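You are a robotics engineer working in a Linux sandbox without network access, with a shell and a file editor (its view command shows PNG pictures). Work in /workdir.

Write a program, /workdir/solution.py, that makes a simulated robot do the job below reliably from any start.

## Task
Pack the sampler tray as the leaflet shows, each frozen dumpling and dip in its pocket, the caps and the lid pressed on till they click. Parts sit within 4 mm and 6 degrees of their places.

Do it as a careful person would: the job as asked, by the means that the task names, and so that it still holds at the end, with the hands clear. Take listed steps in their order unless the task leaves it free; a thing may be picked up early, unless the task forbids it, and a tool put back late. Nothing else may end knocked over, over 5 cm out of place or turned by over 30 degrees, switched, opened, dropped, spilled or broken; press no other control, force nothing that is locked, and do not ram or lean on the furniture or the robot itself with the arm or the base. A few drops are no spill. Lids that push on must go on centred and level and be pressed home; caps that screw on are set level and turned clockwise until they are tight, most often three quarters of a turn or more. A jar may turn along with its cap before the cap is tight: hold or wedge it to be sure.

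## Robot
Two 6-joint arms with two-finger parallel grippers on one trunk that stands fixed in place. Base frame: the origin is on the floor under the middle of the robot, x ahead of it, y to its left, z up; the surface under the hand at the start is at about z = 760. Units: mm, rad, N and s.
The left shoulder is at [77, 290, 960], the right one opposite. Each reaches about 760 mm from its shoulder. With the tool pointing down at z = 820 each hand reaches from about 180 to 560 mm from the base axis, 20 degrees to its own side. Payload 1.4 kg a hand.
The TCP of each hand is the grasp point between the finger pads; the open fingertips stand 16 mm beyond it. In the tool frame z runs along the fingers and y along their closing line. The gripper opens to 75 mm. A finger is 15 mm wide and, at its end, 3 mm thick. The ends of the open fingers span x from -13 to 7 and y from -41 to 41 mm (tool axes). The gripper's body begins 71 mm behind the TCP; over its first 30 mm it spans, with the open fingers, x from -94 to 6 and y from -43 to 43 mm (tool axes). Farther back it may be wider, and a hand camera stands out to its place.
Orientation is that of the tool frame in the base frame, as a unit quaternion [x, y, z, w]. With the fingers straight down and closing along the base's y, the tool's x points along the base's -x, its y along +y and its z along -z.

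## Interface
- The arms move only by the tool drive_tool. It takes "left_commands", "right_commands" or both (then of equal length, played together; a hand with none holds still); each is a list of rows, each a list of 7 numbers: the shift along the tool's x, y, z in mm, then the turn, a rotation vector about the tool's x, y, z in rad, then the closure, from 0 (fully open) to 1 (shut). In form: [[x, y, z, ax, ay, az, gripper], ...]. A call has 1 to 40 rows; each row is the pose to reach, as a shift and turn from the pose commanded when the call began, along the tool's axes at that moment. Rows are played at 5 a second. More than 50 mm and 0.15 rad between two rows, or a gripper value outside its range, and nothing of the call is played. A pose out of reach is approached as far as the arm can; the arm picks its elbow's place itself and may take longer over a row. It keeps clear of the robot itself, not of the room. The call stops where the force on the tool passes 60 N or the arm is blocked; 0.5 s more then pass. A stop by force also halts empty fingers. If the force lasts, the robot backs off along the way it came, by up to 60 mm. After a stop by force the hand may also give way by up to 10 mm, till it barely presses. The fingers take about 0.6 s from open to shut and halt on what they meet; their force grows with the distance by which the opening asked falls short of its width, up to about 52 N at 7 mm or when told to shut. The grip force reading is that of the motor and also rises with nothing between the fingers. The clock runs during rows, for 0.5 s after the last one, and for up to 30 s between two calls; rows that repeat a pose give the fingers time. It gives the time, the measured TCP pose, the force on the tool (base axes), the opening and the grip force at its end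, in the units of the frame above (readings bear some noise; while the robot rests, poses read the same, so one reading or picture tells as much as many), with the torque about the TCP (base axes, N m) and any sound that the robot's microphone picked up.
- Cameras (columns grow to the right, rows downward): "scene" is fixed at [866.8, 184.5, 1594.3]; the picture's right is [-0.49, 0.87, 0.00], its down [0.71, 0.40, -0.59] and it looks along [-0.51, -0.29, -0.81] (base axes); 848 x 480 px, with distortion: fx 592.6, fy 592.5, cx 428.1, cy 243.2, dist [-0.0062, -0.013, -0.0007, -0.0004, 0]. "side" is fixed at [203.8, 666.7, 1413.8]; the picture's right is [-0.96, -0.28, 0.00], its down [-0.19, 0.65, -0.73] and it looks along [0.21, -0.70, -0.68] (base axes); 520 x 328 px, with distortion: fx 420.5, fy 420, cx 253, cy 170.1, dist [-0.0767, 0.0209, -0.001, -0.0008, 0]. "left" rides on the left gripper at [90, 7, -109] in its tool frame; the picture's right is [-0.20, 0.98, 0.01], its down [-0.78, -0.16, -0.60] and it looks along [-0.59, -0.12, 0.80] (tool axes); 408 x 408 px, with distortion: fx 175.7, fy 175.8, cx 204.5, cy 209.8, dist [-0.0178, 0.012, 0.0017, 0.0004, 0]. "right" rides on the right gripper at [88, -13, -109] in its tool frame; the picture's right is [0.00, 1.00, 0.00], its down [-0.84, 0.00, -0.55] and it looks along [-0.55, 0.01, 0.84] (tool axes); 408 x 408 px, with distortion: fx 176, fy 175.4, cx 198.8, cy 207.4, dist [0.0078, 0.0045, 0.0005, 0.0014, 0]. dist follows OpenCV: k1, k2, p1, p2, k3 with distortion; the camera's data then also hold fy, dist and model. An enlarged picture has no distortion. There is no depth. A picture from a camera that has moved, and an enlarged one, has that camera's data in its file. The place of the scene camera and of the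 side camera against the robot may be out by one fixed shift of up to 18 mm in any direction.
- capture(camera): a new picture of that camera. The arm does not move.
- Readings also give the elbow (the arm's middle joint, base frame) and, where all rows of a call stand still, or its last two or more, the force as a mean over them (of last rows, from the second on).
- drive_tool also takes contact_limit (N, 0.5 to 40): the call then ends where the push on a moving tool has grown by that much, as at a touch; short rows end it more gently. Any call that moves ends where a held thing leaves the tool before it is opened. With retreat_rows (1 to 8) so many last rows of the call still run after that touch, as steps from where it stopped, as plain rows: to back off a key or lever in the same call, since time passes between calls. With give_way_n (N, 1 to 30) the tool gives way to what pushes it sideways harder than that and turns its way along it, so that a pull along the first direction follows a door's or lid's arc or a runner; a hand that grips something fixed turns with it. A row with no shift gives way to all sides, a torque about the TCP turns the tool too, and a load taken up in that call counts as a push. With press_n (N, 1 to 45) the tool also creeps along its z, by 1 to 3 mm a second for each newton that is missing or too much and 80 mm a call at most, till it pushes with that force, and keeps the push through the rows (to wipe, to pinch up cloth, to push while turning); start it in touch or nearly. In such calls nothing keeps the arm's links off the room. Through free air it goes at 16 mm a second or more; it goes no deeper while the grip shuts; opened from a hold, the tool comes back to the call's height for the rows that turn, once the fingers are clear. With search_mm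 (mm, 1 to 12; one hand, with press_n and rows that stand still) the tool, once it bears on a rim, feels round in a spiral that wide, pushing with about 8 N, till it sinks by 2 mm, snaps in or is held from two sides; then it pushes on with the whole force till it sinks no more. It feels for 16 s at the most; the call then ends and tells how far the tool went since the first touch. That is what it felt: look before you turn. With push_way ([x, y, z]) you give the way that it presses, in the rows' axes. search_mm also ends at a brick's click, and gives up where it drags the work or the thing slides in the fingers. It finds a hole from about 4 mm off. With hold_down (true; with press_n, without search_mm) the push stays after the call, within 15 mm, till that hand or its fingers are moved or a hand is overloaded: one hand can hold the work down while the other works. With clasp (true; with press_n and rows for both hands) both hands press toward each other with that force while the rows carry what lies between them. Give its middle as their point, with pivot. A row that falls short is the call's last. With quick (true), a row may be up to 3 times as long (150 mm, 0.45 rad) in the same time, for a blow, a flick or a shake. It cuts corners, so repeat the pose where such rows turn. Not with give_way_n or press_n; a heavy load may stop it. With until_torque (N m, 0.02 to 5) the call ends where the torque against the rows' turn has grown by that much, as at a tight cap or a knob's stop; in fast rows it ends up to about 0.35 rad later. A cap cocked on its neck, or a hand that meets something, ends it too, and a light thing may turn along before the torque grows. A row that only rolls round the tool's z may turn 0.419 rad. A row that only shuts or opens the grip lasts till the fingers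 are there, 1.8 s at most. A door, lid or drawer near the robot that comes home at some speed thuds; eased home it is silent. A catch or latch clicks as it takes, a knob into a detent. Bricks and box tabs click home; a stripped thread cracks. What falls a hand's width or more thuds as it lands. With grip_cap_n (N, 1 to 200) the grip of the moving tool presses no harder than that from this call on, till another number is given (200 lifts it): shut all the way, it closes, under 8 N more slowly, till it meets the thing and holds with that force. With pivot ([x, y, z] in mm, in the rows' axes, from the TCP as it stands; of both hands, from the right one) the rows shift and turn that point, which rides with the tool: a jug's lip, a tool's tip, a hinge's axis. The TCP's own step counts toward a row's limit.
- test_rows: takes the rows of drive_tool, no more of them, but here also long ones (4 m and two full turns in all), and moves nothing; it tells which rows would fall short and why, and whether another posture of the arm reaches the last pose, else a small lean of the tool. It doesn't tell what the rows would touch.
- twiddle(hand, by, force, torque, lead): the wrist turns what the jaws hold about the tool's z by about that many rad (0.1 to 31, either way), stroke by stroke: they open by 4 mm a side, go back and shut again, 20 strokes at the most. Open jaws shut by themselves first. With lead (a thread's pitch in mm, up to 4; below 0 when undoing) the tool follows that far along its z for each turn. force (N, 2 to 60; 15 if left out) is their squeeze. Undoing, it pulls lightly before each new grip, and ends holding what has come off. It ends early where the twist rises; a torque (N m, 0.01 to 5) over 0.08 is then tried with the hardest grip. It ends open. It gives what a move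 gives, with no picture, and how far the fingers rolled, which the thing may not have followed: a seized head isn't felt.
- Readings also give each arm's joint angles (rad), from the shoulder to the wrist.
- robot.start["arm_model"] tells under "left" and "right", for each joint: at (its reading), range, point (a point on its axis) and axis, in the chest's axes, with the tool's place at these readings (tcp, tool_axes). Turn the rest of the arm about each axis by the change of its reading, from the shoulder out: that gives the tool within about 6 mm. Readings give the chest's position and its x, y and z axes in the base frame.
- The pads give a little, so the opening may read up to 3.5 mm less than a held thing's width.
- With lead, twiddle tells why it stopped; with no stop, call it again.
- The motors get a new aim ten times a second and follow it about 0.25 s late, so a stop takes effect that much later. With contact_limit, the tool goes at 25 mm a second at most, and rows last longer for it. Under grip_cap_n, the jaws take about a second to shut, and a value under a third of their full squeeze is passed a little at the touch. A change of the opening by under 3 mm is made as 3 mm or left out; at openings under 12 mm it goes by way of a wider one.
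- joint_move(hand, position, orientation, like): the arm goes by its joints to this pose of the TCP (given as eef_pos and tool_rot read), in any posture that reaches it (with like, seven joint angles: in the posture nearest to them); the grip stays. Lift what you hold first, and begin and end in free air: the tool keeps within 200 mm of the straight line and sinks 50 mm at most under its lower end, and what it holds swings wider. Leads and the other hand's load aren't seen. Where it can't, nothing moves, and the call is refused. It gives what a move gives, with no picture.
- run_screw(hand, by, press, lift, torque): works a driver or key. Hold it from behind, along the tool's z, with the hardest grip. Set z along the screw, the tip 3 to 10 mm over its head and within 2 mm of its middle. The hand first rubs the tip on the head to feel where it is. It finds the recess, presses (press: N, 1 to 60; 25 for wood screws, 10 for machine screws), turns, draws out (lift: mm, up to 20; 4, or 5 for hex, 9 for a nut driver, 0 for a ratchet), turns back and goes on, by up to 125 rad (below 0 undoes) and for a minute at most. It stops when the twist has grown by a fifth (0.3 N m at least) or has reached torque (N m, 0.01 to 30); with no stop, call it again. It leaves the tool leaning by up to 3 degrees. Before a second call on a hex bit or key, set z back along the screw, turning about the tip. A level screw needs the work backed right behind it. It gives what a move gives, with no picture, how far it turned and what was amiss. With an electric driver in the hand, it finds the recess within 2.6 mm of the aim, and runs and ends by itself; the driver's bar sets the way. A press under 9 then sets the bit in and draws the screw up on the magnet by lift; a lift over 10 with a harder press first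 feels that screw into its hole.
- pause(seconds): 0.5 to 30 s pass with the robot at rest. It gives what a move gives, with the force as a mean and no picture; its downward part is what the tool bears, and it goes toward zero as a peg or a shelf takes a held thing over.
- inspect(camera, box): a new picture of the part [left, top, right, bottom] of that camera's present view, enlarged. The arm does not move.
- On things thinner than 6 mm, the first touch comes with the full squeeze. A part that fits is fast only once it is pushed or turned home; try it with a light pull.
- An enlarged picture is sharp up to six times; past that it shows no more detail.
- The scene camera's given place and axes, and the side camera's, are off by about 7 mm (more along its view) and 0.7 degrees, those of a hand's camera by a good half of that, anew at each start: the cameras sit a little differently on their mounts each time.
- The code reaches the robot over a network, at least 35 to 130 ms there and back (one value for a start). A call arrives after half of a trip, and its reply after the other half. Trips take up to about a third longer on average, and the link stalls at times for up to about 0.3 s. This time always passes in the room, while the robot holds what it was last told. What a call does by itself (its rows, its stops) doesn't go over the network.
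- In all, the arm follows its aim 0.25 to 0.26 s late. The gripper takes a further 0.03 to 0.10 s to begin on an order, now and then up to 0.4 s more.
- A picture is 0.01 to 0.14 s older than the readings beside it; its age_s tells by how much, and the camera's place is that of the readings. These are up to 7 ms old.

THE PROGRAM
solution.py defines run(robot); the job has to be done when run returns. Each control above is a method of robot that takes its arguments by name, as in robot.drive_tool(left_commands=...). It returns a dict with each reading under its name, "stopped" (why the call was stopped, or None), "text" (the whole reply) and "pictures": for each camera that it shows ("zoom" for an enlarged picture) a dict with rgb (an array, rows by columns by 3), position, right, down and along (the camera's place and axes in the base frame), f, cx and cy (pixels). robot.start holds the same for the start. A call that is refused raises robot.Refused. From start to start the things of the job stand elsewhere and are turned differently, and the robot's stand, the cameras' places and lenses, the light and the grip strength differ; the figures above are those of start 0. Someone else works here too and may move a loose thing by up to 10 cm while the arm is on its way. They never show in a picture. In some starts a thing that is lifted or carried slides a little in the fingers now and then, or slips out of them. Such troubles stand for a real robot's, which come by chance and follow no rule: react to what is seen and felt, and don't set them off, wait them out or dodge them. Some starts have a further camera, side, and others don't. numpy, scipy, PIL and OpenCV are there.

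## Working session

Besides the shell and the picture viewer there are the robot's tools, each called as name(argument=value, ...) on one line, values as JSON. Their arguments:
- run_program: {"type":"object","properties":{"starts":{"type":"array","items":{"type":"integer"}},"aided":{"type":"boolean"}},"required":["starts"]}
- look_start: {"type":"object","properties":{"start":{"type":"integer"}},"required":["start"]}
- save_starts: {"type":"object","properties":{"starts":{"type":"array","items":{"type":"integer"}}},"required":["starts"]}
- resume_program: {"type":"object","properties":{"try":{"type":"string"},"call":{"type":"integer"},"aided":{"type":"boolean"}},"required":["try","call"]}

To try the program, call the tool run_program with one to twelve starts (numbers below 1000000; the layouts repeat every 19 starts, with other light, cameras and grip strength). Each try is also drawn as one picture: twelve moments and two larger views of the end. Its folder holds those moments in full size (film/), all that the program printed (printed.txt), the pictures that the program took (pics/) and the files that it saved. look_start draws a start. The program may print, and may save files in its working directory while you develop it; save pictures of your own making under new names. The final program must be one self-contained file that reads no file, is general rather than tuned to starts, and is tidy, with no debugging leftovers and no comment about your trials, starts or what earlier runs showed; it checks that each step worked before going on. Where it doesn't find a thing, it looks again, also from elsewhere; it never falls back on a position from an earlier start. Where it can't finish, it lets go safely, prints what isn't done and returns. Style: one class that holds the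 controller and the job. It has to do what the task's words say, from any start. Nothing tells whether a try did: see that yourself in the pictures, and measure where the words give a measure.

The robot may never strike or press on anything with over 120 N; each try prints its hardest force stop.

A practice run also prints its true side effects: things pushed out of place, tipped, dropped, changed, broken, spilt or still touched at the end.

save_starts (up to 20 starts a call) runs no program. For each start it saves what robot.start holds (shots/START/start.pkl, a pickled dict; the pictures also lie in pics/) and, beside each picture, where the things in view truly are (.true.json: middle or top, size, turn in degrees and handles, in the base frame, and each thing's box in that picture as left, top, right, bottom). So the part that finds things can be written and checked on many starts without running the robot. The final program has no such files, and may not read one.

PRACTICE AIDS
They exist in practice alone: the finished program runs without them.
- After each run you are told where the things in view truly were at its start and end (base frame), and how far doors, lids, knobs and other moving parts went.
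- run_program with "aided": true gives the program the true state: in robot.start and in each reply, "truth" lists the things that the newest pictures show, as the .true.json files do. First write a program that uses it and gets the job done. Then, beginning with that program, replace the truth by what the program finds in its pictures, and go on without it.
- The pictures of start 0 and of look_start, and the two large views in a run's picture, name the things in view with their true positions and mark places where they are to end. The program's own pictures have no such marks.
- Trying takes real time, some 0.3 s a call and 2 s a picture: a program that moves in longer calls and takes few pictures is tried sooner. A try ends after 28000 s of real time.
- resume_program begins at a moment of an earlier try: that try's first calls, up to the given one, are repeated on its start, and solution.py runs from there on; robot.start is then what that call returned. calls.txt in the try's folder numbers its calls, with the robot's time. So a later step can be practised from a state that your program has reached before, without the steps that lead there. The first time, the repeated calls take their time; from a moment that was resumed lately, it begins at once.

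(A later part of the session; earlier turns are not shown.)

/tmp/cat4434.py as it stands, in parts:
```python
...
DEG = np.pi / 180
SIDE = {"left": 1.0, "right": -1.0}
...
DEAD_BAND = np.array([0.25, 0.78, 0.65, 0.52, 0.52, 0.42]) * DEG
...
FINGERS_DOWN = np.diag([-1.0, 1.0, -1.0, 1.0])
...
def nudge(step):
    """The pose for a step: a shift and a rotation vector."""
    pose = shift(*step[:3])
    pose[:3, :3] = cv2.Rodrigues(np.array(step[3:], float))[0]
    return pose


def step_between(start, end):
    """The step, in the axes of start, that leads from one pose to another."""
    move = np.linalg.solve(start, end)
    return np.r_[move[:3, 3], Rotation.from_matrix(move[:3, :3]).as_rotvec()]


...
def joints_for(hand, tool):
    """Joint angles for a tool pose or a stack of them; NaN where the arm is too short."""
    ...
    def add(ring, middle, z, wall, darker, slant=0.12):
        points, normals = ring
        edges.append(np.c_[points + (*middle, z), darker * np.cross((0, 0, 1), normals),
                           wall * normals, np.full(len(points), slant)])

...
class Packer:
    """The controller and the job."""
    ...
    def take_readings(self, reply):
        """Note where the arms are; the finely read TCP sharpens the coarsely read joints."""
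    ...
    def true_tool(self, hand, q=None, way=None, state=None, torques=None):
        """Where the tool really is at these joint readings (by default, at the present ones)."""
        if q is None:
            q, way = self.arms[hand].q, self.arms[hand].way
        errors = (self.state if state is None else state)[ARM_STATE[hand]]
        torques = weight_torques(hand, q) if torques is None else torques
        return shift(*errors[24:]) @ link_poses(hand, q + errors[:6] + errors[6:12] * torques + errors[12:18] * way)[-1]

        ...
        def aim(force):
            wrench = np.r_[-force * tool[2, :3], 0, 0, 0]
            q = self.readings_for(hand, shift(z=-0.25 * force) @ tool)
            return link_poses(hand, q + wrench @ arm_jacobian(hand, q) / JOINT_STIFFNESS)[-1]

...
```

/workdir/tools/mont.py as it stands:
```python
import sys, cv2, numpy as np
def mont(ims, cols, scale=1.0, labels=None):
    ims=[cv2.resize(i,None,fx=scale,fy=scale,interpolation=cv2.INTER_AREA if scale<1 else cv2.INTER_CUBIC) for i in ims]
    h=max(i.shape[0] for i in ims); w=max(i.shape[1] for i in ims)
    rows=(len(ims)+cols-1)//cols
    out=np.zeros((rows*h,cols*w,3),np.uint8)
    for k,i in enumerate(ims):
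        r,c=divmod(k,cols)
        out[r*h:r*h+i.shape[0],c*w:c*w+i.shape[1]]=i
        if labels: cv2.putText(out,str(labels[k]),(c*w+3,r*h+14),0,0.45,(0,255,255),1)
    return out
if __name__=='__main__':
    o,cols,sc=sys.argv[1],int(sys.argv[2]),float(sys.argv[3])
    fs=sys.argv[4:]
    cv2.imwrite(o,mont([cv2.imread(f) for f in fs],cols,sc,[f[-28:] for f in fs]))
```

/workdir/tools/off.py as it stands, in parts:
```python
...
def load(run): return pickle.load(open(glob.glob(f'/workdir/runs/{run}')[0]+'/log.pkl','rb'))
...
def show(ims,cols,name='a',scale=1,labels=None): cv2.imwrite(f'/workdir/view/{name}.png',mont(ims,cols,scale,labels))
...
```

```bash
cd /workdir && cat > /tmp/t1.py <<'E'
import sys;sys.path.insert(0,"/workdir/tools")
from off import *
L=load('014_start48')
for n in (165,167,169,171):
    e=L['log'][n-1];print(n,e['r']['text'][:900],[k for k in e['r']],e['r']['stopped']);print(np.array(e['kw']['left_commands'])[:4])
E
python /tmp/t1.py; grep -h TEXT runs/01[0-4]*/notes.txt | grep -v heard | cut -c1-260 | grep -v start48 | sed 's/^[0-9]* #[0-9]* //' | cut -c1-200 | sort | uniq -c | sort -rn | head -50
```

```text
165 time_s: 251.8
left_eef_pos: [567.9, 572.2, 1073.5]
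left_tool_rot: [0.037, 0.915, 0.159, 0.368]
left_wrist_force: [1.6, 0.7, 0.4]
left_ft_torque: [0.02, -0.02, -0.01]
left_finger_gap: 75.0
left_grip_force: 0.0
left_joint angles: [-0.478, 0.742, 0.0, 0.613, 0.963, 1.491, -0.524]
left_elbow: [236.2, 391.0, 1154.9]
right_eef_pos: [232.2, -448.2, 999.0]
right_tool_rot: [0.06, 0.99, 0.001, 0.13]
right_wrist_force: [0.9, -0.9, 0.3]
right_ft_torque: [-0.02, -0.04, -0.02]
right_finger_gap: 75.0
right_grip_force: 0.1
right_joint angles: [-0.723, -0.22, 0.0, 1.929, 1.227, 1.41, -0.585]
right_elbow: [32.0, -275.0, 1217.9]
left joints allow a turn about the tool's z of: [1.571, -2.618]
chest position: [-0.1, 0.1, 959.9]
chest axes: [[1.0, 0.0, 0.0], [0.0, 1.0, 0.0], [0.0, 0.0, 1.0]] ['stopped', 'text', 'time_s', 'left_eef_pos', 'left_tool_rot', 'left_wrist_force', 'left_ft_torque', 'left_finger_gap', 'left_grip_force', 'left_joint angles', 'left_elbow', 'right_eef_pos', 'right_tool_rot', 'right_wrist_force', 'right_ft_torque', 'right_finger_gap', 'right_grip_force', 'right_joint angles', 'right_elbow', "left joints allow a turn about the tool's z of", 'chest position', 'chest axes'] None
[[   0.67   11.38  -27.45   -0.08    0.02    0.01    0.  ]
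 [ -34.94   13.83  -28.23   -0.13   -0.03   -0.05    0.  ]
 [ -68.     15.93  -45.67   -0.22   -0.11   -0.09    0.  ]
 [-100.48   18.89  -55.29   -0.29   -0.19   -0.14    0.  ]]
167 time_s: 252.8
left_eef_pos: [570.5, 574.1, 1092.3]
left_tool_rot: [0.042, 0.909, 0.169, 0.379]
left_wrist_force: [-3.5, -0.9, -1.9]
left_ft_torque: [-0.02, -0.05, 0.0]
left_finger_gap: 75.0
left_grip_force: 0.1
left_joint angles: [-0.476, 0.806, 0.0, 0.431, 1.051, 1.494, -0.532]
left_elbow: [247.0, 395.9, 1143.1]
left hand out of reach, approached as far as the arm can: row 1 (row 1: the arm can't take that pose from this posture; short by 4.0 mm and 0.017 rad)
right_eef_pos: [232.2, -448.2, 999.0]
right_tool_rot: [0.06, 0.99, 0.001, 0.13]
right_wrist_force: [1.0, -0.9, 0.7]
right_ft_torque: [-0.03, 0.02, -0.03]
right_finger_gap: 75.0
right_grip_force: 0.2
right_joint angles: [-0.723, -0.22, 0.0, 1.929, 1.227, 1.41, -0.585]
right_elbow: [32.0, -275.0, 1217.9]
left joints allow a turn about the tool's z of: [1.396, 0.0]
chest position: [-0.1, 0.1, 959.9]
chest axes: [[1.0, 0.0, 0.0], [0.0 ['stopped', 'text', 'time_s', 'left_eef_pos', 'left_tool_rot', 'left_wrist_force', 'left_ft_torque', 'left_finger_gap', 'left_grip_force', 'left_joint angles', 'left_elbow', 'left hand out of reach, approached as far as the arm can', 'right_eef_pos', 'right_tool_rot', 'right_wrist_force', 'right_ft_torque', 'right_finger_gap', 'right_grip_force', 'right_joint angles', 'right_elbow', "left joints allow a turn about the tool's z of", 'chest position', 'chest axes'] None
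[[ -6.46   7.64  -2.71  -0.     0.02   0.03   0.  ]
 [ 18.11  -2.05  -7.59   0.02   0.06   0.04   0.  ]
 [ 44.23 -12.1   -9.17   0.04   0.1    0.04   0.  ]
 [ 70.26 -22.09 -10.76   0.07   0.14   0.05   0.  ]]
169 time_s: 253.8
left_eef_pos: [572.0, 574.3, 1093.0]
left_tool_rot: [0.042, 0.909, 0.168, 0.379]
left_wrist_force: [-0.3, -0.8, -0.8]
left_ft_torque: [0.04, -0.05, 0.04]
left_finger_gap: 75.0
left_grip_force: 0.1
left_joint angles: [-0.476, 0.867, 0.0, 0.305, 1.117, 1.492, -0.532]
left_elbow: [256.8, 400.9, 1131.1]
left hand out of reach, approached as far as the arm can: row 1 (row 1: the arm can't take that pose from this posture; short by 43.0 mm and 0.07 rad)
right_eef_pos: [232.2, -448.2, 999.0]
right_tool_rot: [0.06, 0.99, 0.001, 0.13]
right_wrist_force: [1.9, 0.0, 0.8]
right_ft_torque: [0.0, 0.0, -0.01]
right_finger_gap: 75.0
right_grip_force: 0.1
right_joint angles: [-0.723, -0.22, 0.0, 1.929, 1.227, 1.41, -0.585]
right_elbow: [32.0, -275.0, 1217.9]
left joints allow a turn about the tool's z of: [0.175, 0.0]
chest position: [-0.1, 0.1, 959.9]
chest axes: [[1.0, 0.0, 0.0], [0.0, 1. ['stopped', 'text', 'time_s', 'left_eef_pos', 'left_tool_rot', 'left_wrist_force', 'left_ft_torque', 'left_finger_gap', 'left_grip_force', 'left_joint angles', 'left_elbow', 'left hand out of reach, approached as far as the arm can', 'right_eef_pos', 'right_tool_rot', 'right_wrist_force', 'right_ft_torque', 'right_finger_gap', 'right_grip_force', 'right_joint angles', 'right_elbow', "left joints allow a turn about the tool's z of", 'chest position', 'chest axes'] None
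[[ -40.04   18.95  -18.01   -0.05   -0.07   -0.      0.  ]
 [ -80.08   37.91  -36.03   -0.1    -0.15   -0.      0.  ]
 [-120.12   56.86  -54.04   -0.15   -0.22   -0.      0.  ]
 [-160.16   75.81  -72.06   -0.2    -0.29   -0.      0.  ]]
171 time_s: 255.0
left_eef_pos: [538.3, 639.9, 1101.4]
left_tool_rot: [0.012, 0.902, 0.185, 0.39]
left_wrist_force: [0.2, -0.3, 0.1]
left_ft_torque: [-0.01, 0.01, -0.01]
left_finger_gap: 75.0
left_grip_force: 0.2
left_joint angles: [-0.62, 0.89, 0.0, 0.248, 1.117, 1.422, -0.576]
left_elbow: [243.0, 431.2, 1125.8]
left hand out of reach, approached as far as the arm can: row 2 (row 2: the arm can't take that pose from this posture; short by 12.0 mm and 0.017 rad)
right_eef_pos: [232.2, -448.1, 999.0]
right_tool_rot: [0.06, 0.99, 0.001, 0.13]
right_wrist_force: [0.5, -0.5, 0.6]
right_ft_torque: [-0.03, 0.02, -0.02]
right_finger_gap: 75.0
right_grip_force: 0.0
right_joint angles: [-0.723, -0.22, 0.0, 1.929, 1.227, 1.41, -0.585]
right_elbow: [32.0, -275.0, 1217.9]
left joints allow a turn about the tool's z of: [0.175, 0.0]
chest position: [-0.1, 0.1, 959.9]
chest axes: [[1.0, 0.0001, 0.0], [-0. ['stopped', 'text', 'time_s', 'left_eef_pos', 'left_tool_rot', 'left_wrist_force', 'left_ft_torque', 'left_finger_gap', 'left_grip_force', 'left_joint angles', 'left_elbow', 'left hand out of reach, approached as far as the arm can', 'right_eef_pos', 'right_tool_rot', 'right_wrist_force', 'right_ft_torque', 'right_finger_gap', 'right_grip_force', 'right_joint angles', 'right_elbow', "left joints allow a turn about the tool's z of", 'chest position', 'chest axes'] None
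[[  8.74  43.55 -14.09  -0.05  -0.04  -0.02   0.  ]
 [ 17.47  87.1  -28.19  -0.1   -0.08  -0.04   0.  ]
 [ 26.21 130.65 -42.28  -0.15  -0.11  -0.07   0.  ]
 [ 34.94 174.19 -56.37  -0.2   -0.15  -0.09   0.  ]]
      4 TEXT None ['left hand out of reach, approached as far as the arm can: row 1 (row 1: joint 4 at its end (1 is at the shoulder); short by 28.0 mm and 0.14 rad)'] []
      3 TEXT None ['left hand out of reach, approached as far as the arm can: row 1 (row 1: joint 4 at its end (1 is at the shoulder); short by 21.0 mm and 0.14 rad)'] []
      2 TEXT None ['stops so far: 1'] ['stops so far']
      2 TEXT None ['left hand out of reach, approached as far as the arm can: row 1 (row 1: joint 4 at its end (1 is at the shoulder); short by 20.0 mm and 0.14 rad)'] []
      2 TEXT None ['left hand out of reach, approached as far as the arm can: row 1 (row 1: joint 4 at its end (1 is at the shoulder); short by 19.0 mm and 0.14 rad)'] []
      2 TEXT None ['left hand out of reach, approached as far as the arm can: row 1 (row 1: joint 4 at its end (1 is at the shoulder); short by 12.0 mm and 0.14 rad)'] []
      2 TEXT None ["right hand out of reach, approached as far as the arm can: row 1 (row 1: the arm would meet the robot's body; short by 4.0 mm and 0.017 rad)"] []
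      2 TEXT None ["left hand out of reach, approached as far as the arm can: row 1 (row 1: the arm would meet the robot's body; short by 7.0 mm and 0.017 rad)"] []
      1 TEXT stopped in row 3 (right hand): the arm was blocked (hand on something outside); the commanded pose is now the measured one ['stops so far: 2', 'stopped in row 3 (right hand): the arm was blocked 
      1 TEXT stopped in row 3 (right hand): the arm was blocked (hand on something outside); the commanded pose is now the measured one ['stops so far: 1', 'stopped in row 3 (right hand): the arm was blocked 
      1 TEXT stopped in row 3 (left hand): the held thing left the tool; the commanded pose is now the measured one ['stopped in row 3 (left hand): the held thing left the tool; the commanded pose is now the 
      1 TEXT stopped in row 28 (left hand): the arm was blocked; the commanded pose is now the measured one ['stops so far: 1', 'stopped in row 28 (left hand): the arm was blocked; the commanded pose is now t
      1 TEXT None ['stops so far: 2'] ['stops so far']
      1 TEXT None ['left hand out of reach, approached as far as the arm can: row 8 (row 8: the arm would meet the other arm; short by 11.0 mm and 0.052 rad)', 'the left forearm leant on something, up to 7 N'
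      1 TEXT None ['left hand out of reach, approached as far as the arm can: row 4 (row 4: the arm is stretched; short by 20.0 mm and 0.035 rad)', 'stops so far: 1'] ['stops so far']
      1 TEXT None ['left hand out of reach, approached as far as the arm can: row 4 (row 4: joint 4 at its end (1 is at the shoulder); short by 8.0 mm and 0.087 rad)'] []
      1 TEXT None ['left hand out of reach, approached as far as the arm can: row 3 (row 3: joint 4 at its end (1 is at the shoulder); short by 12.0 mm and 0.087 rad)'] []
      1 TEXT None ['left hand out of reach, approached as far as the arm can: row 3 (row 3: joint 4 at its end (1 is at the shoulder); short by 11.0 mm and 0.035 rad)'] []
      1 TEXT None ['left hand out of reach, approached as far as the arm can: row 2 (row 2: the arm is stretched; short by 36.0 mm and 0.087 rad)'] []
      1 TEXT None ['left hand out of reach, approached as far as the arm can: row 2 (row 2: the arm is stretched; short by 23.0 mm and 0.035 rad)', 'stops so far: 1'] ['stops so far']
      1 TEXT None ['left hand out of reach, approached as far as the arm can: row 2 (row 2: joint 6 at its end (1 is at the shoulder); short by 9.0 mm and 0.105 rad)'] []
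      1 TEXT None ['left hand out of reach, approached as far as the arm can: row 2 (row 2: joint 4 at its end (1 is at the shoulder); short by 9.0 mm and 0.087 rad)'] []
      1 TEXT None ['left hand out of reach, approached as far as the arm can: row 2 (row 2: joint 4 at its end (1 is at the shoulder); short by 26.0 mm and 0.122 rad)'] []
      1 TEXT None ['left hand out of reach, approached as far as the arm can: row 2 (row 2: joint 3 at its end (1 is at the shoulder); short by 38.0 mm and 0.14 rad)', 'stops so far: 1'] ['stops so far']
      1 TEXT None ['left hand out of reach, approached as far as the arm can: row 2 (row 2: joint 3 at its end (1 is at the shoulder); short by 29.0 mm and 0.087 rad)', 'stops so far: 1'] ['stops so far']
      1 TEXT None ['left hand out of reach, approached as far as the arm can: row 17 (row 17: joint 4 at its end (1 is at the shoulder); short by 2.0 mm and 0.087 rad)'] []
      1 TEXT None ['left hand out of reach, approached as far as the arm can: row 13 (row 13: joint 4 at its end (1 is at the shoulder); short by 9.0 mm and 0.052 rad)'] []
      1 TEXT None ['left hand out of reach, approached as far as the arm can: row 11 (row 11: joint 6 at its end (1 is at the shoulder); short by 5.0 mm and 0.07 rad)'] []
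      1 TEXT None ['left hand out of reach, approached as far as the arm can: row 1 (row 1: joint 4 at its end (1 is at the shoulder); short by 8.0 mm and 0.052 rad)'] []
      1 TEXT None ['left hand out of reach, approached as far as the arm can: row 1 (row 1: joint 4 at its end (1 is at the shoulder); short by 6.0 mm and 0.07 rad)'] []
      1 TEXT None ['left hand out of reach, approached as far as the arm can: row 1 (row 1: joint 4 at its end (1 is at the shoulder); short by 38.0 mm and 0.14 rad)'] []
      1 TEXT None ['left hand out of reach, approached as far as the arm can: row 1 (row 1: joint 4 at its end (1 is at the shoulder); short by 38.0 mm and 0.122 rad)'] []
      1 TEXT None ['left hand out of reach, approached as far as the arm can: row 1 (row 1: joint 4 at its end (1 is at the shoulder); short by 34.0 mm and 0.14 rad)'] []
      1 TEXT None ['left hand out of reach, approached as far as the arm can: row 1 (row 1: joint 4 at its end (1 is at the shoulder); short by 31.0 mm and 0.14 rad)'] []
      1 TEXT None ['left hand out of reach, approached as far as the arm can: row 1 (row 1: joint 4 at its end (1 is at the shoulder); short by 30.0 mm and 0.14 rad)'] []
      1 TEXT None ['left hand out of reach, approached as far as the arm can: row 1 (row 1: joint 4 at its end (1 is at the shoulder); short by 29.0 mm and 0.14 rad)'] []
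      1 TEXT None ['left hand out of reach, approached as far as the arm can: row 1 (row 1: joint 4 at its end (1 is at the shoulder); short by 27.0 mm and 0.14 rad)'] []
      1 TEXT None ['left hand out of reach, approached as far as the arm can: row 1 (row 1: joint 4 at its end (1 is at the shoulder); short by 26.0 mm and 0.14 rad)'] []
      1 TEXT None ['left hand out of reach, approached as far as the arm can: row 1 (row 1: joint 4 at its end (1 is at the shoulder); short by 23.0 mm and 0.14 rad)'] []
      1 TEXT None ['left hand out of reach, approached as far as the arm can: row 1 (row 1: joint 4 at its end (1 is at the shoulder); short by 22.0 mm and 0.14 rad)'] []
      1 TEXT None ['left hand out of reach, approached as far as the arm can: row 1 (row 1: joint 4 at its end (1 is at the shoulder); short by 17.0 mm and 0.087 rad)'] []
      1 TEXT None ['left hand out of reach, approached as far as the arm can: row 1 (row 1: joint 4 at its end (1 is at the shoulder); short by 13.0 mm and 0.14 rad)'] []
      1 TEXT None ['left hand out of reach, approached as far as the arm can: row 1 (row 1: joint 4 at its end (1 is at the shoulder); short by 12.0 mm and 0.122 rad)'] []
      1 TEXT None ['left hand out of reach, approached as far as the arm can: row 1 (row 1: joint 4 at its end (1 is at the shoulder); short by 12.0 mm and 0.07 rad)'] []
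      1 TEXT None ['left hand out of reach, approached as far as the arm can: row 1 (row 1: joint 4 at its end (1 is at the shoulder); short by 11.0 mm and 0.07 rad)'] []
      1 TEXT None ['left hand out of reach, approached as far as the arm can: row 1 (row 1: joint 4 at its end (1 is at the shoulder); short by 11.0 mm and 0.017 rad)'] []
      1 TEXT None ['left hand out of reach, approached as far as the arm can: row 1 (row 1: joint 3 at its end (1 is at the shoulder); short by 43.0 mm and 0.122 rad)', 'stops so far: 1'] ['stops so far']
      1 TEXT None ['left hand out of reach, approached as far as the arm can: row 1 (row 1: joint 3 at its end (1 is at the shoulder); short by 31.0 mm and 0.087 rad)', 'stops so far: 1'] ['stops so far']
      1 TEXT None ['left hand out of reach, approached as far as the arm can: row 1 (row 1: joint 3 at its end (1 is at the shoulder); short by 19.0 mm and 0.14 rad)', 'stops so far: 1'] ['stops so far']
      1 TEXT None ['left hand out of reach, approached as far as the arm can: row 1 (row 1: joint 3 at its end (1 is at the shoulder); short by 19.0 mm and 0.122 rad)', 'stops so far: 1'] ['stops so far']
```

```bash
cd /workdir && grep -l joint_move dev/*.py; cat > tools/t_aim.py <<'E'
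from off import *
from scipy.optimize import least_squares
for run in sys.argv[1:]:
    L=load(run);P=Packer(SimpleNamespace(start=L['start']));D={h:[] for h in SIDE};a0={h:P.arms[h].aim for h in SIDE};dead=set()
    for e in L['log']:
        if e['kind']!='move': continue
        for h in SIDE:
            if h+'_commands' in e['kw']:
                a=P.arms[h];q0=a.q;a.aim=a.aim@nudge(e['kw'][h+'_commands'][-1][:6]);P.take_readings(e['r'])
                if e['r']['stopped'] or 'out of reach' in e['r']['text']: dead.add(h)
                if h not in dead and len(e['kw'][h+'_commands'])>5: D[h].append((a.aim,a.q,np.sign(a.q-q0)))
    for h in SIDE:
        A,Q,W=map(np.array,zip(*D[h]))
        def res(x): return (joints_for(h,a0[h]@nudge(x[:6]*[1,1,1,DEG,DEG,DEG])@np.linalg.inv(a0[h])@A)-Q)/DEG-W*x[6:]
        f=least_squares(lambda x:np.nan_to_num(res(x)).ravel(),np.r_[np.zeros(6),DEAD_BAND/DEG],loss='soft_l1',f_scale=.2)
        c=a0[h]@nudge(f.x[:6]*[1,1,1,DEG,DEG,DEG])
        print(run,h,len(A),'E',f.x[:6],'band',f.x[6:],'sd',np.nanmedian(abs(res(np.r_[np.zeros(6),f.x[6:]])),0),np.nanmedian(abs(res(f.x)),0),'\n   cmd0',c[:3,3],step_between(FINGERS_DOWN,c)[3:]/DEG,'read',a0[h][:3,3])
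E
python tools/t_aim.py 014_start48 014_start53 014_start55 014_start56
```

```text
Traceback (most recent call last):
  File "/workdir/tools/t_aim.py", line 13, in <module>
    A,Q,W=map(np.array,zip(*D[h]))
    ^^^^^
ValueError: not enough values to unpack (expected 3, got 0)
```

```bash
cd /workdir && sed -i "s/    for h in SIDE:\n        A/XX/" tools/t_aim.py && python - <<'E'
import sys;sys.path.insert(0,"/workdir/tools")
from off import *
L=load('014_start48')
for n,e in enumerate(L['log'][:14]):
    if e['kind']=='move':
        print(n,[ (k,len(v)) for k,v in e['kw'].items() if 'comm' in k],e['r']['stopped'],[l for l in e['r']['text'].split('\n') if 'reach' in l])
E
```

```text
0 [('left_commands', 10)] None ['left hand out of reach, approached as far as the arm can: row 8 (row 8: the arm would meet the other arm; short by 11.0 mm and 0.052 rad)']
2 [('left_commands', 13)] None []
3 [('right_commands', 11)] None []
5 [('right_commands', 9)] None []
7 [('right_commands', 13)] None []
8 [('left_commands', 13)] None []
10 [('left_commands', 9)] None []
12 [('left_commands', 14)] None []
```

```bash
cd /workdir && python tools/t_aim.py 014_start53 014_start55 014_start56; python - <<'E'
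import pickle,glob
for n in range(19):
    s=pickle.load(open(f'/workdir/shots/{n}/start.pkl','rb'));print(n,s['left_eef_pos'],s['left_tool_rot'],s['right_eef_pos'],s['right_tool_rot'])
E
```

```text
014_start53 left 54 E [ 0.71 -0.07  0.56 -0.01 -0.04 -0.02] band [0.25 0.61 0.45 0.45 0.56 0.35] sd [0.06 0.46 0.56 0.42 0.1  0.1 ] [0.07 0.41 0.38 0.19 0.08 0.09] 
   cmd0 [263.07 455.82 969.5 ] [-0.57  1.38 -0.12] read [263.8  455.88 970.04]
014_start53 right 43 E [-0.02  0.15  0.22  0.02 -0.02  0.11] band [0.2  0.79 0.3  0.34 0.57 0.41] sd [0.08 0.18 0.35 0.26 0.1  0.1 ] [0.07 0.19 0.36 0.29 0.1  0.12] 
   cmd0 [ 297.39 -152.24 1003.27] [-0.89 -0.24  0.07] read [ 297.37 -152.39 1003.49]
014_start55 left 89 E [-0.11  0.12  0.08  0.07  0.05 -0.02] band [0.17 0.61 0.49 0.35 0.49 0.35] sd [0.14 0.31 0.3  0.23 0.11 0.17] [0.12 0.31 0.29 0.23 0.11 0.18] 
   cmd0 [ 313.57  240.22 1023.33] [ 0.09 -0.01  0.09] read [ 313.46  240.1  1023.41]
014_start55 right 64 E [-0.61  0.26  0.51  0.03 -0.05  0.07] band [0.21 0.69 0.51 0.53 0.47 0.47] sd [0.1  0.34 0.45 0.4  0.12 0.17] [0.12 0.36 0.43 0.34 0.09 0.16] 
   cmd0 [269.35 -37.44 978.07] [-1.26  0.18 -0.22] read [268.74 -37.72 978.57]
014_start56 left 70 E [-0.45  0.07  0.25 -0.04  0.03 -0.05] band [0.14 0.5  0.34 0.33 0.38 0.3 ] sd [0.09 0.34 0.28 0.29 0.12 0.12] [0.1  0.29 0.27 0.31 0.13 0.13] 
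   cmd0 [299.39 153.29 976.3 ] [-0.18 -0.83  0.03] read [298.94 153.22 976.54]
014_start56 right 69 E [-0.32 -0.1   0.74  0.09  0.04 -0.  ] band [0.21 0.56 0.31 0.41 0.47 0.34] sd [0.09 0.2  0.34 0.24 0.1  0.1 ] [0.08 0.2  0.34 0.22 0.09 0.09] 
   cmd0 [ 309.5  -128.02  975.77] [-0.11 -0.53 -0.32] read [ 309.17 -127.93  976.51]
0 [305.3, 140.1, 974.8] [0.002, 1.0, 0.003, 0.006] [265.4, -71.2, 974.3] [-0.001, 1.0, 0.002, 0.006]
1 [290.5, 269.4, 983.9] [0.001, 1.0, 0.001, 0.004] [272.2, -41.9, 984.3] [-0.001, 1.0, 0.001, 0.008]
2 [291.5, 417.5, 977.3] [-0.002, 1.0, 0.002, -0.004] [318.3, -232.9, 980.2] [0.0, 1.0, 0.007, 0.003]
3 [304.2, 136.3, 1011.4] [0.0, 1.0, -0.009, 0.001] [261.2, -79.4, 1020.3] [0.001, 1.0, 0.012, 0.004]
4 [272.2, 36.6, 967.2] [0.003, 1.0, 0.0, 0.007] [297.6, -258.7, 965.8] [0.0, 1.0, 0.007, 0.003]
5 [302.5, 341.3, 1031.7] [0.007, 1.0, -0.012, -0.013] [270.2, 0.3, 993.8] [-0.004, 1.0, -0.003, -0.004]
6 [267.3, 459.1, 964.0] [-0.004, 1.0, 0.003, -0.002] [308.2, -126.5, 992.9] [-0.003, 1.0, 0.009, 0.001]
7 [261.1, 462.7, 1012.3] [-0.002, 1.0, 0.01, -0.004] [287.0, -162.7, 998.6] [-0.001, 1.0, -0.002, -0.013]
8 [294.9, 155.8, 982.4] [0.0, 1.0, -0.014, 0.004] [261.2, -460.7, 1005.3] [0.003, 1.0, 0.0, 0.0]
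9 [293.6, 406.5, 965.1] [-0.003, 1.0, 0.005, -0.01] [301.1, -255.8, 1014.4] [-0.001, 1.0, 0.008, 0.006]
10 [191.0, 522.1, 1003.4] [-0.002, 1.0, 0.004, 0.003] [273.3, -34.0, 978.9] [-0.002, 1.0, 0.001, 0.009]
11 [272.9, 444.2, 975.3] [-0.004, 1.0, 0.008, -0.006] [307.4, -127.8, 977.5] [-0.004, 1.0, 0.008, 0.002]
12 [254.2, 473.5, 1010.1] [-0.003, 1.0, 0.004, -0.002] [265.3, -71.7, 980.2] [-0.002, 1.0, 0.002, 0.007]
13 [326.0, 225.3, 976.9] [0.0, 1.0, 0.0, 0.005] [261.2, -76.8, 976.8] [-0.003, 1.0, -0.008, -0.001]
14 [306.3, 379.7, 997.7] [-0.001, 1.0, 0.007, -0.01] [258.9, -297.0, 1005.5] [-0.002, 1.0, 0.005, 0.003]
15 [264.7, 455.2, 1001.8] [-0.001, 1.0, 0.008, -0.007] [364.2, -213.6, 972.3] [-0.001, 1.0, 0.007, 0.003]
16 [278.1, 438.4, 990.2] [-0.002, 1.0, 0.008, -0.006] [337.4, -203.6, 965.0] [0.0, 1.0, 0.006, 0.0]
17 [300.6, 257.4, 1027.1] [0.0, 1.0, 0.004, 0.0] [267.0, -64.4, 1011.7] [-0.002, 1.0, 0.002, 0.007]
18 [309.7, 122.1, 977.2] [0.002, 1.0, -0.007, 0.003] [313.2, -113.4, 976.8] [-0.001, 1.0, 0.008, 0.001]
```

```bash
cd /workdir && sed "s/if e\['r'\]\['stopped'\] or 'out of reach' in e\['r'\]\['text'\]: dead.add(h)/if e is L['log'][0]: a.aim=a0[h]=link_poses(h,a.q)[-1];continue\n                if e['r']['stopped'] or 'out of reach' in e['r']['text']: dead.add(h)/" tools/t_aim.py > tools/t_aim2.py; python tools/t_aim2.py 014_start48; rm tools/t_aim2.py; grep -v "^  " runs/014_start55/notes.txt | cut -c1-200 | grep -n "STEP\|MOVE\|SETBACK\|check\|press\|lower\|TEXT\|gripped" | tail -75
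```

```text
014_start48 left 57 E [-0.48  0.2  -1.45  0.3  -0.71 -0.54] band [0.15 0.77 0.45 0.56 0.41 0.41] sd [0.18 0.75 0.99 1.05 0.64 0.19] [0.06 0.17 0.25 0.31 0.12 0.1 ] 
   cmd0 [ 357.2   141.6  1000.15] [ -1.49 -46.56   0.16] read [357.92 141.45 998.79]
014_start48 right 38 E [-0.43  0.45  1.01  0.03 -0.07  0.09] band [0.28 0.71 0.37 0.51 0.53 0.45] sd [0.06 0.22 0.34 0.37 0.16 0.08] [0.05 0.16 0.35 0.3  0.14 0.1 ] 
   cmd0 [273.59  10.05 979.02] [-0.75 -0.42 -0.23] read [273.16   9.59 980.02]
168:450 #320 MOVE left [265. 320. 766.] yaw -0 lean -9 pitch 6 cost 1.6 to slot
174:463 #330 gripped 26.8 27.1289375719221 [ 1.16 -0.37 -0.53  0.   -0.   -0.  ]
181:474 #340 lower 0 [ 1.86  2.    2.68  0.15 -0.38  0.26] [0.0, -0.1, 1.6] 26.8
182:475 #341 lower 2 [ 0.88  1.3  -1.33  0.07 -0.3   0.03] [1.1, -0.7, 1.8] 26.8
184:478 #344     check_slot_greendumpling sup 0.95 shown 0.93 sur 0.3 [ 0.4 -0.8  0.1  0.   0.1  0.7] sc 0.73 fit-true [1.5 1.5 0.3] yaw -1 tilt 0
185:478 #344 check green dumpling 0.95 [ 0.36 -0.84  0.06  0.02  0.06  0.74]
186:478 #344 STEP 5 green dumpling
187:478 #344 MOVE left [360. 187. 765.] yaw -0 lean 0 pitch 18 cost 0.4 to slot
193:493 #355 gripped 26.2 27.129931458305396 [-0.63 -0.34 -0.68  0.   -0.    0.  ]
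200:504 #363 lower 0 [ 0.8   0.67  0.88  0.13 -0.   -0.12] [-0.7, 0.0, 0.8] 26.2
202:507 #366     check_slot_greendumpling sup 0.92 shown 1.00 sur 0.4 [-0.2  0.8 -0.   0.   0.4 -0.6] sc 0.79 fit-true [0.5 1.7 0.2] yaw -1 tilt 0
203:507 #366 check green dumpling 0.92 [-0.16  0.77 -0.01  0.    0.36 -0.6 ]
204:507 #366 STEP 6 purple dumpling
205:507 #366 MOVE left [293. 166. 766.] yaw -0 lean -6 pitch 6 cost 1.7 to slot
211:518 #375 gripped 26.7 27.121236785765383 [ 0.6  -0.38 -0.01 -0.01  0.    0.  ]
218:531 #387 lower 0 [-0.01  0.72  1.56  0.12 -0.12 -0.09] [0.8, -1.0, -0.3] 26.7
219:532 #388 lower 2 [-1.2  -0.48 -2.09 -0.2   0.    0.09] [-1.9, 1.9, 0.0] 26.7
221:535 #391     check_slot_purpledumpling sup 0.96 shown 0.95 sur 0.7 [-2.1 -0.5  0.   0.  -0.1  3.9] sc 0.71 fit-true [0.6 1.5 0.3] yaw -1 tilt 0
222:535 #391 check purple dumpling 0.96 [-2.1  -0.54  0.04  0.   -0.14  3.9 ]
223:535 #391 STEP 7 purple dumpling
224:535 #391 MOVE left [417. 167. 764.] yaw -0 lean -3 pitch 18 cost 4.0 to slot
230:547 #398 gripped 26.6 27.12117206038194 [ 0.37 -0.03  2.02  0.    0.   -0.01]
237:562 #412 lower 0 [-2.06 -1.68 -0.13  0.08  0.43 -0.1 ] [-0.7, 1.9, 3.2] 26.6
241:571 #422 lower 0 [0.29 0.51 1.46 0.49 0.05 0.  ] [-0.9, -0.8, 1.3] 26.4
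242:572 #423 lower 2 [ 2.15  2.37  2.3   0.4  -0.53 -0.3 ] [1.6, -1.7, 0.6] 26.4
243:573 #424 lower 5 [ 2.17  1.75  1.38  0.36 -0.49  0.03] [1.2, -0.1, 5.4] 26.4
247:582 #433 lower 0 [-2.29 -1.54  0.48 -0.3  -0.04 -0.02] [0.9, -0.7, 0.0] 26.4
251:588 #440 lower 0 [ 2.4   1.99  5.52  0.51 -0.67  0.07] [0.9, -0.4, 0.9] 26.4
252:589 #441 lower 2 [ 0.92  1.    1.47  0.22 -0.47 -0.13] [-1.1, 0.1, 2.3] 26.4
253:590 #442 lower 5 [ 1.31  0.18  1.17  0.21 -0.43  0.16] [-1.6, 1.3, 4.5] 26.4
255:593 #445     check_slot_purpledumpling sup 0.97 shown 1.00 sur 0.6 [ 0.5 -1.  -0.   0.   0.4  2.6] sc 0.79 fit-true [-0.6  1.8  0.2] yaw 0 tilt 0
256:593 #445 check purple dumpling 0.97 [ 0.53 -1.02 -0.04  0.03  0.36  2.62]
257:593 #445 STEP 8 purple dumpling
258:593 #445 MOVE left [404. 246. 764.] yaw -0 lean 9 pitch -0 cost 1.9 to slot
264:604 #453 gripped 27.0 27.10735969318834 [ 2.22 -0.46 -0.2  -0.01 -0.   -0.  ]
271:616 #465 lower 0 [ 0.14  0.14  1.5  -0.07  0.07 -0.04] [-0.4, 1.2, -0.5] 27.0
272:617 #466 lower 2 [ 0.24  0.65 -0.22  0.09 -0.07  0.09] [0.3, -1.7, 1.4] 27.0
274:620 #469     check_slot_purpledumpling sup 0.93 shown 0.93 sur 0.6 [-1.   1.3  0.1 -0.  -0.3 -0.5] sc 0.74 fit-true [-1.3  1.1  0.4] yaw -1 tilt 0
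275:620 #469 check purple dumpling 0.93 [-0.96  1.33  0.14 -0.03 -0.28 -0.51]
276:620 #469 STEP 9 yellow pot
277:620 #469 MOVE right [252.  40. 765.] yaw -0 lean 0 pitch 12 cost 0.1 to slot
283:640 #482 gripped 32.5 33.32199786610423 [-0.03 -0.31  0.74 -0.   -0.    0.  ]
290:648 #489 lower 0 [-0.23 -0.56  0.47 -0.1  -0.15 -0.  ] [0.1, -0.8, 0.6] 32.2
292:650 #492     check_slot_yellowpot sup 0.67 shown 1.00 sur 0.5 [-1.4  0.7 -0.1 -0.4  0.2 -0. ] sc 0.83 fit-true [-1.4  1.5  0.2] yaw -0 tilt 0
293:650 #492 check yellow pot 0.67 [-1.37  0.66 -0.06 -0.37  0.21 -0.  ]
294:650 #492 STEP 10 red pot
295:650 #492 MOVE right [ 279. -145.  762.] yaw -0 lean 0 pitch 12 cost 0.1 to slot
301:664 #504 gripped 32.7 33.324356180400294 [ 2.48 -0.4   0.11 -0.01 -0.02 -0.  ]
308:678 #518 lower 0 [ 0.93  0.92 -0.2  -0.03  0.06  0.37] [0.6, 0.4, 2.4] 32.7
310:681 #521     check_slot_redpot sup 0.77 shown 1.00 sur 0.6 [-1.3 -0.1 -0.2  0.3  0.3 -0. ] sc 0.84 fit-true [0.1 0.4 0. ] yaw -0 tilt 0
311:681 #521 check red pot 0.77 [-1.32 -0.1  -0.18  0.31  0.26 -0.  ]
312:681 #521 STEP 11 white cap
313:681 #521 MOVE right [ 314. -248.  762.] yaw -0 lean 0 pitch 6 cost 0.0 to slot
319:690 #528 gripped 36.6 37.34429110944574 [ 1.15 -0.74  1.07 -0.   -0.   -0.  ]
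326:702 #539 lower 0 [ 0.85 -1.44  2.12 -0.05 -0.15  0.19] [-2.2, -0.2, 1.2] 36.6
327:703 #540 lower 2 [ 0.38 -0.41 -0.13  0.14 -0.25 -0.2 ] [-0.3, 0.5, 0.6] 36.6
329:706 #543     check_slot_whitecap sup 0.97 shown 1.00 sur 0.7 [0.4 1.3 0.2 0.5 0.  0. ] sc 0.96 fit-true [-0.6 -0.3  0. ] yaw 0 tilt 0
330:706 #543 check white cap 0.97 [0.39 1.31 0.2  0.49 0.02 0.  ]
331:706 #543 STEP 11 white cap
333:716 #549 press 6 [ 0.17  0.32 -0.86] [-0.2, -0.5, 3.6] False
334:717 #550 TEXT None ['heard: snap'] ['heard']
335:717 #550 press 12 [-0.13 -0.   -3.63] [-0.8, -0.5, 9.2] True
337:722 #554 STEP 12 white cap
338:722 #554 MOVE right [264. -19. 760.] yaw -0 lean 0 pitch 6 cost 0.0 to slot
344:731 #562 gripped 37.0 37.34604082790647 [-0.67 -0.23  1.64 -0.    0.   -0.  ]
351:741 #571 lower 0 [ 2.52  0.21  3.77  0.16 -0.23 -0.14] [0.8, -0.3, 2.9] 37.0
352:742 #572 lower 2 [ 2.85  0.17  2.8   0.17 -0.38 -0.01] [-0.4, 1.0, 4.0] 37.0
353:744 #573 lower 5 [ 2.86  0.34  1.94  0.19 -0.48 -0.24] [0.1, 0.6, 4.7] 36.9
357:749 #579 lower 0 [ 1.26 -0.14  2.15  0.26 -0.15 -0.35] [-0.1, 0.2, 2.8] 36.9
358:750 #580 lower 2 [ 1.31 -0.21  2.14  0.01 -0.18  0.04] [-0.9, 1.0, 2.5] 36.9
359:752 #581 lower 5 [ 1.58  0.46  1.02  0.17 -0.38 -0.25] [-0.3, -1.5, 6.9] 37.0
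361:754 #584     check_slot_whitecap sup 0.97 shown 1.00 sur 1.3 [-4.5  0.8  0.3  0.5 -0.  -0. ] sc 1.08 fit-true [-0.8  4.6  0.1] yaw 0 tilt 0
362:754 #584 check white cap 0.97 [-4.45  0.75  0.26  0.48 -0.05 -0.  ]
363:754 #584 SETBACK
364:754 #584 STEP 12 white cap
```

```bash
cd /workdir && cat > tools/calls.py <<'E'
from off import *
L=load(sys.argv[1]);P=Packer(SimpleNamespace(start=L['start']));a,b=map(int,sys.argv[2:4])
for n,e in enumerate(L['log']):
    if e['kind']=='move': P.take_readings(e['r'])
    else: P.state=e['state']
    if not a<=n+1<=b: continue
    if e['kind']=='move':
        r=e['r'];h='left' if 'left_commands' in e['kw'] else 'right';R=np.array(e['kw'][h+'_commands'])
        print(n+1,h[0],len(R),P.true_tool(h)[:3,3].round(1),(P.arms[h].q/DEG).round(1),np.array(r[h+'_wrist_force']),r[h+'_finger_gap'],'cmd',(P.true_tool(h)[:3,:3]@R[-1,:3]).round(1),R[-1,6].round(2))
        if len(sys.argv)>4: print((R[:,:3]@P.true_tool(h)[:3,:3].T).round(1).T)
    else: print(n+1,'pic',P.state[:4],[(t['centre'],t['yaw']) for t in e['truth'] or [] if 'black' in t['name']])
E
python tools/calls.py 014_start55 543 558 r; sed -n 332,336p runs/014_start55/notes.txt
```

```text
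543 pic [412.82 -36.69 774.17  -1.4 ] [([412.0, -34.0, 769.0], -80.0)]
544 r 6 [ 460.9 -123.1  838.2] [22.5 43.9 75.1 52.2 86.1  3.3] [ 1.6  0.6 -1. ] 49.6 cmd [2.8 0.6 3.1] 0.34
[[ -5.1  -1.2   0.8   2.8   2.8   2.8]
 [  2.5  -0.8  -0.1   0.6   0.6   0.6]
 [-12.7  -4.   -0.5   3.1   3.1   3.1]]
545 r 3 [ 461.8 -124.1  837.9] [22.5 43.4 76.  51.2 86.5  3.5] [ 1.4  0.9 -0.6] 0.0 cmd [0. 0. 0.] 1.0
[[0. 0. 0.]
 [0. 0. 0.]
 [0. 0. 0.]]
546 r 3 [ 463.8 -122.8  823.7] [22.8 44.3 78.  47.7 86.4  3.7] [ 0.1 -0.1  0.2] 0.0 cmd [ -6.1   2.9 -30.3] 1.0
[[ -6.5  -6.1  -6.1]
 [  3.2   2.9   2.9]
 [-22.  -30.3 -30.3]]
547 r 2 [ 462.7 -123.3  820.8] [22.6 44.7 78.  47.8 86.4  3.4] [-2.9 -0.9  0.7] 0.0 cmd [ 2.3 -2.   1.6] 1.0
[[ 2.3  2.3]
 [-2.  -2. ]
 [ 1.6  1.6]]
548 r 2 [ 463.5 -123.2  816.3] [22.7 44.7 79.  46.2 86.5  3.6] [ 0.9 -0.1  0.9] 0.0 cmd [-1.2 -1.1 -8.8] 1.0
[[-1.2 -1.2]
 [-1.1 -1.1]
 [-8.8 -8.8]]
549 r 3 [ 463.2 -123.1  815.4] [22.7 44.8 79.  46.2 86.4  3.6] [-0.2 -0.5  3.6] 0.0 cmd [-6.1 -3.1 -9.4] 1.0
[[-1.8 -6.1 -6.1]
 [-1.2 -3.1 -3.1]
 [-0.4 -9.4 -9.4]]
550 r 3 [ 462.9 -123.4  812.6] [22.8 45.1 79.1 45.9 86.4  3.5] [-0.8 -0.5  9.2] 0.0 cmd [ -8.6  -4.1 -18. ] 1.0
[[ -4.2  -8.6  -8.6]
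 [ -2.   -4.1  -4.1]
 [ -9.1 -18.  -18. ]]
551 r 5 [ 462.7 -123.2  814.8] [22.6 44.9 78.9 46.4 86.4  3.5] [2.5 1.2 1.4] 0.0 cmd [15.   7.2 37.2] 1.0
[[ 3.2  6.4  9.4 12.2 15. ]
 [ 1.5  3.   4.5  5.9  7.2]
 [ 7.3 14.7 22.1 29.6 37.2]]
552 r 4 [ 463.5 -124.   837. ] [22.8 43.5 76.  50.8 86.7  3.5] [ 0.2  0.  -1. ] 0.0 cmd [ 3.   4.5 33.4] 1.0
[[ 3.2  3.1  3.   3. ]
 [ 3.4  3.9  4.5  4.5]
 [15.8 24.6 33.4 33.4]]
553 r 3 [ 463.6 -123.8  837.7] [22.7 43.5 75.8 51.  86.7  3.5] [-1.1  0.7 -0.9] 75.0 cmd [-0. -0. -0.] 0.0
[[-0. -0. -0.]
 [-0. -0. -0.]
 [-0. -0. -0.]]
554 pic [412.66 -36.82 774.19  -1.4 ] [([412.0, -34.0, 769.0], -80.0)]
555 r 10 [261.8 -21.  824.4] [ 54.2  27.  106.7  38.9  85.2  -4.7] [ 1.4  1.1 -0.6] 56.7 cmd [-229.1  -55.2  -18.2] 0.24
[[   2.1  -34.6  -67.   -99.5 -132.  -164.4 -196.8 -229.1 -229.1 -229.1]
 [  -6.1   -9.1  -16.5  -24.   -31.6  -39.4  -47.3  -55.2  -55.2  -55.2]
 [ -13.1   -9.7  -11.2  -12.8  -14.2  -15.6  -17.   -18.2  -18.2  -18.2]]
556 pic [412.66 -36.82 774.19  -1.4 ] [([412.0, -34.0, 769.0], -80.0)]
557 r 4 [263.4 -16.9 794.3] [ 54.4  31.2 108.1  33.1  85.3  -4.4] [0.1 0.  0.3] 56.7 cmd [ -0.2  -4.  -39.3] 0.24
[[  0.1  -0.7  -0.2  -0.2]
 [ -6.2  -4.6  -4.   -4. ]
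 [-19.3 -29.3 -39.3 -39.3]]
558 pic [412.66 -36.82 774.19  -1.4 ] [([412.0, -34.0, 769.0], -80.0)]
714 #547     settle 1 [ 0.3  0.2  0.4 -0.1  0.1 -0.2] 
716 #549 press 6 [ 0.17  0.32 -0.86] [-0.2, -0.5, 3.6] False
717 #550 TEXT None ['heard: snap'] ['heard']
717 #550 press 12 [-0.13 -0.   -3.63] [-0.8, -0.5, 9.2] True
722 #554     tray sup 0.33 shown 0.13 sur 18.1 [-16.1   0.8  -1.1  -0.4  -0.2   0.1] 
```

```bash
cd /workdir && python tools/calls.py 014_start55 200 620 | grep pic | grep "\[(" | awk '{k=$0; sub(/.*\[\(/,"",k); if(k!=p) print; p=k}'; sed -n 320,361p runs/014_start55/notes.txt | cut -c1-170; cd runs/014_start55; python - <<'E'
import sys;sys.path.insert(0,"/workdir/tools")
from off import *
fs=sorted(glob.glob('v05[2-8]*_tray.jpg'));print(fs);show([cv2.imread(f) for f in fs][-8:],4,'a',1,[f for f in fs][-8:])
E
```

```text
200 pic [396.92 -40.16 774.23  -1.35] [([395.0, -38.0, 769.0], -77.0)]
278 pic [395.96 -41.19 774.01  -1.34] [([402.0, -37.0, 769.0], -78.0)]
320 pic [402.04 -39.35 774.26  -1.36] [([407.0, -36.0, 769.0], -78.0)]
344 pic [405.5  -39.34 774.33  -1.37] [([410.0, -35.0, 769.0], -79.0)]
391 pic [408.88 -37.26 774.42  -1.39] [([413.0, -34.0, 769.0], -81.0)]
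445 pic [412.55 -36.25 774.37  -1.41] [([417.0, -34.0, 769.0], -80.0)]
469 pic [417.35 -36.1  774.5   -1.41] [([412.0, -34.0, 769.0], -80.0)]
692 #530     held_whitecap sup 1.00 shown 0.65 sur 0.8 [ 0.3  0.5  0.1 -0.5 -0.4  0. ] sc 0.00 fit-true [-1.1 -1.1  0.6] yaw -0 tilt 0
695 #532     tray sup 0.82 shown 0.18 sur 0.6 [ 0.5  0.3 -0.1  0.  -0.1 -0. ] 
695 #532     held_whitecap sup 0.97 shown 0.65 sur 0.2 [-0.1  0.1 -0.   0.   0.2  0. ] sc 0.00 fit-true [-0.1  0.3 -0.2] yaw -0 tilt 0
696 #534     tray sup 0.74 shown 0.18 sur 0.9 [ 0.6  0.6 -0.2  0.  -0.  -0. ] 
696 #534     held_whitecap sup 0.97 shown 0.65 sur 0.1 [-0.  -0.   0.  -0.  -0.1  0. ] sc 0.00 fit-true [-0.2  0.6  0.4] yaw -0 tilt 0
701 #538     settle 4 [ 0.4 -0.1  1.  -0.3  0.3  0.3] 
702 #539 lower 0 [ 0.85 -1.44  2.12 -0.05 -0.15  0.19] [-2.2, -0.2, 1.2] 36.6
703 #540 lower 2 [ 0.38 -0.41 -0.13  0.14 -0.25 -0.2 ] [-0.3, 0.5, 0.6] 36.6
706 #543     tray sup 0.75 shown 0.19 sur 0.5 [ 0.2 -0.4 -0.1 -0.  -0.  -0.1] 
706 #543     check_slot_whitecap sup 0.97 shown 1.00 sur 0.7 [0.4 1.3 0.2 0.5 0.  0. ] sc 0.96 fit-true [-0.6 -0.3  0. ] yaw 0 tilt 0
706 #543 check white cap 0.97 [0.39 1.31 0.2  0.49 0.02 0.  ]
706 #543 STEP 11 white cap
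714 #547     settle 1 [ 0.3  0.2  0.4 -0.1  0.1 -0.2] 
716 #549 press 6 [ 0.17  0.32 -0.86] [-0.2, -0.5, 3.6] False
717 #550 TEXT None ['heard: snap'] ['heard']
717 #550 press 12 [-0.13 -0.   -3.63] [-0.8, -0.5, 9.2] True
722 #554     tray sup 0.33 shown 0.13 sur 18.1 [-16.1   0.8  -1.1  -0.4  -0.2   0.1] 
722 #554 STEP 12 white cap
722 #554 MOVE right [264. -19. 760.] yaw -0 lean 0 pitch 6 cost 0.0 to slot
725 #556     confirm_whitecap sup 1.00 shown 1.00 sur 1.4 [ 2.5  2.4  3.8 -0.  -0.1 -0. ] sc 0.80 fit-true [-0.5  3.5  1.5] yaw -0 tilt 0
726 #557     settle 0 [ 0.1 -1.   0.4 -0.2  0.   0.4] 
726 #558     confirm_whitecap sup 0.92 shown 1.00 sur 0.8 [ 0.3  0.8 -1.6  0.2 -0.1  0. ] sc 0.61 fit-true [-1.   4.2 -0.1] yaw -0 tilt 0
729 #560     settle 1 [-0.2  0.2 -0.1 -0.2 -0.3  0.1] 
729 #561     confirm_whitecap sup 0.85 shown 1.00 sur 1.5 [-0.5  0.   1.7  0.  -0.4 -0. ] sc 0.62 fit-true [-1.2  3.8  1.6] yaw -0 tilt 0
731 #562 gripped 37.0 37.34604082790647 [-0.67 -0.23  1.64 -0.    0.   -0.  ]
733 #564     held_whitecap sup 0.98 shown 0.68 sur 0.9 [-0.1  0.1  0.1  0.6 -0.7 -0. ] sc 0.00 fit-true [-0.7  2.2  2.1] yaw -0 tilt 0
736 #566     tray sup 0.65 shown 0.19 sur 0.8 [-0.  -0.3 -0.3 -0.1 -0.   0.2] 
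736 #566     held_whitecap sup 0.97 shown 0.63 sur 0.1 [-0.   0.1 -0.   0.   0.  -0. ] sc 0.00 fit-true [-1.1  0.7 -0.2] yaw -0 tilt 0
737 #568     tray sup 0.66 shown 0.16 sur 0.8 [-0.4 -0.7 -0.1 -0.1  0.  -0. ] 
737 #568     held_whitecap sup 1.00 shown 0.63 sur 0.1 [ 0. -0. -0. -0. -0. -0.] sc 0.00 fit-true [-1.2  0.3 -0.1] yaw -0 tilt 0
740 #570     settle 2 [-0.3 -0.3  0.5 -0.1  0.3  0. ] 
741 #571 lower 0 [ 2.52  0.21  3.77  0.16 -0.23 -0.14] [0.8, -0.3, 2.9] 37.0
742 #572 lower 2 [ 2.85  0.17  2.8   0.17 -0.38 -0.01] [-0.4, 1.0, 4.0] 37.0
744 #573 lower 5 [ 2.86  0.34  1.94  0.19 -0.48 -0.24] [0.1, 0.6, 4.7] 36.9
745 #575     tray sup 0.65 shown 0.16 sur 0.9 [ 0.2 -0.4  0.2  0.   0.  -0.2] 
745 #575     held_whitecap sup 0.90 shown 0.65 sur 2.7 [-1.2 -0.3 -0.3 -0.   2.5  0. ] sc 0.00 fit-true [-1.6 -0.1  3.7] yaw -0 tilt 10
748 #578     settle 3 [ 0.3 -0.3  0.6 -0.4  0.4  0.2] 
749 #579 lower 0 [ 1.26 -0.14  2.15  0.26 -0.15 -0.35] [-0.1, 0.2, 2.8] 36.9
750 #580 lower 2 [ 1.31 -0.21  2.14  0.01 -0.18  0.04] [-0.9, 1.0, 2.5] 36.9
752 #581 lower 5 [ 1.58  0.46  1.02  0.17 -0.38 -0.25] [-0.3, -1.5, 6.9] 37.0
754 #584     tray sup 0.65 shown 0.17 sur 3.8 [ 3.8 -0.4 -0.1  0.  -0.2 -0.1] 
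754 #584     check_slot_whitecap sup 0.97 shown 1.00 sur 1.3 [-4.5  0.8  0.3  0.5 -0.  -0. ] sc 1.08 fit-true [-0.8  4.6  0.1] yaw 0 tilt 0
['v0521_tray.jpg', 'v0532_tray.jpg', 'v0534_tray.jpg', 'v0543_tray.jpg', 'v0554_tray.jpg', 'v0566_tray.jpg', 'v0568_tray.jpg', 'v0575_tray.jpg', 'v0584_tray.jpg']
```

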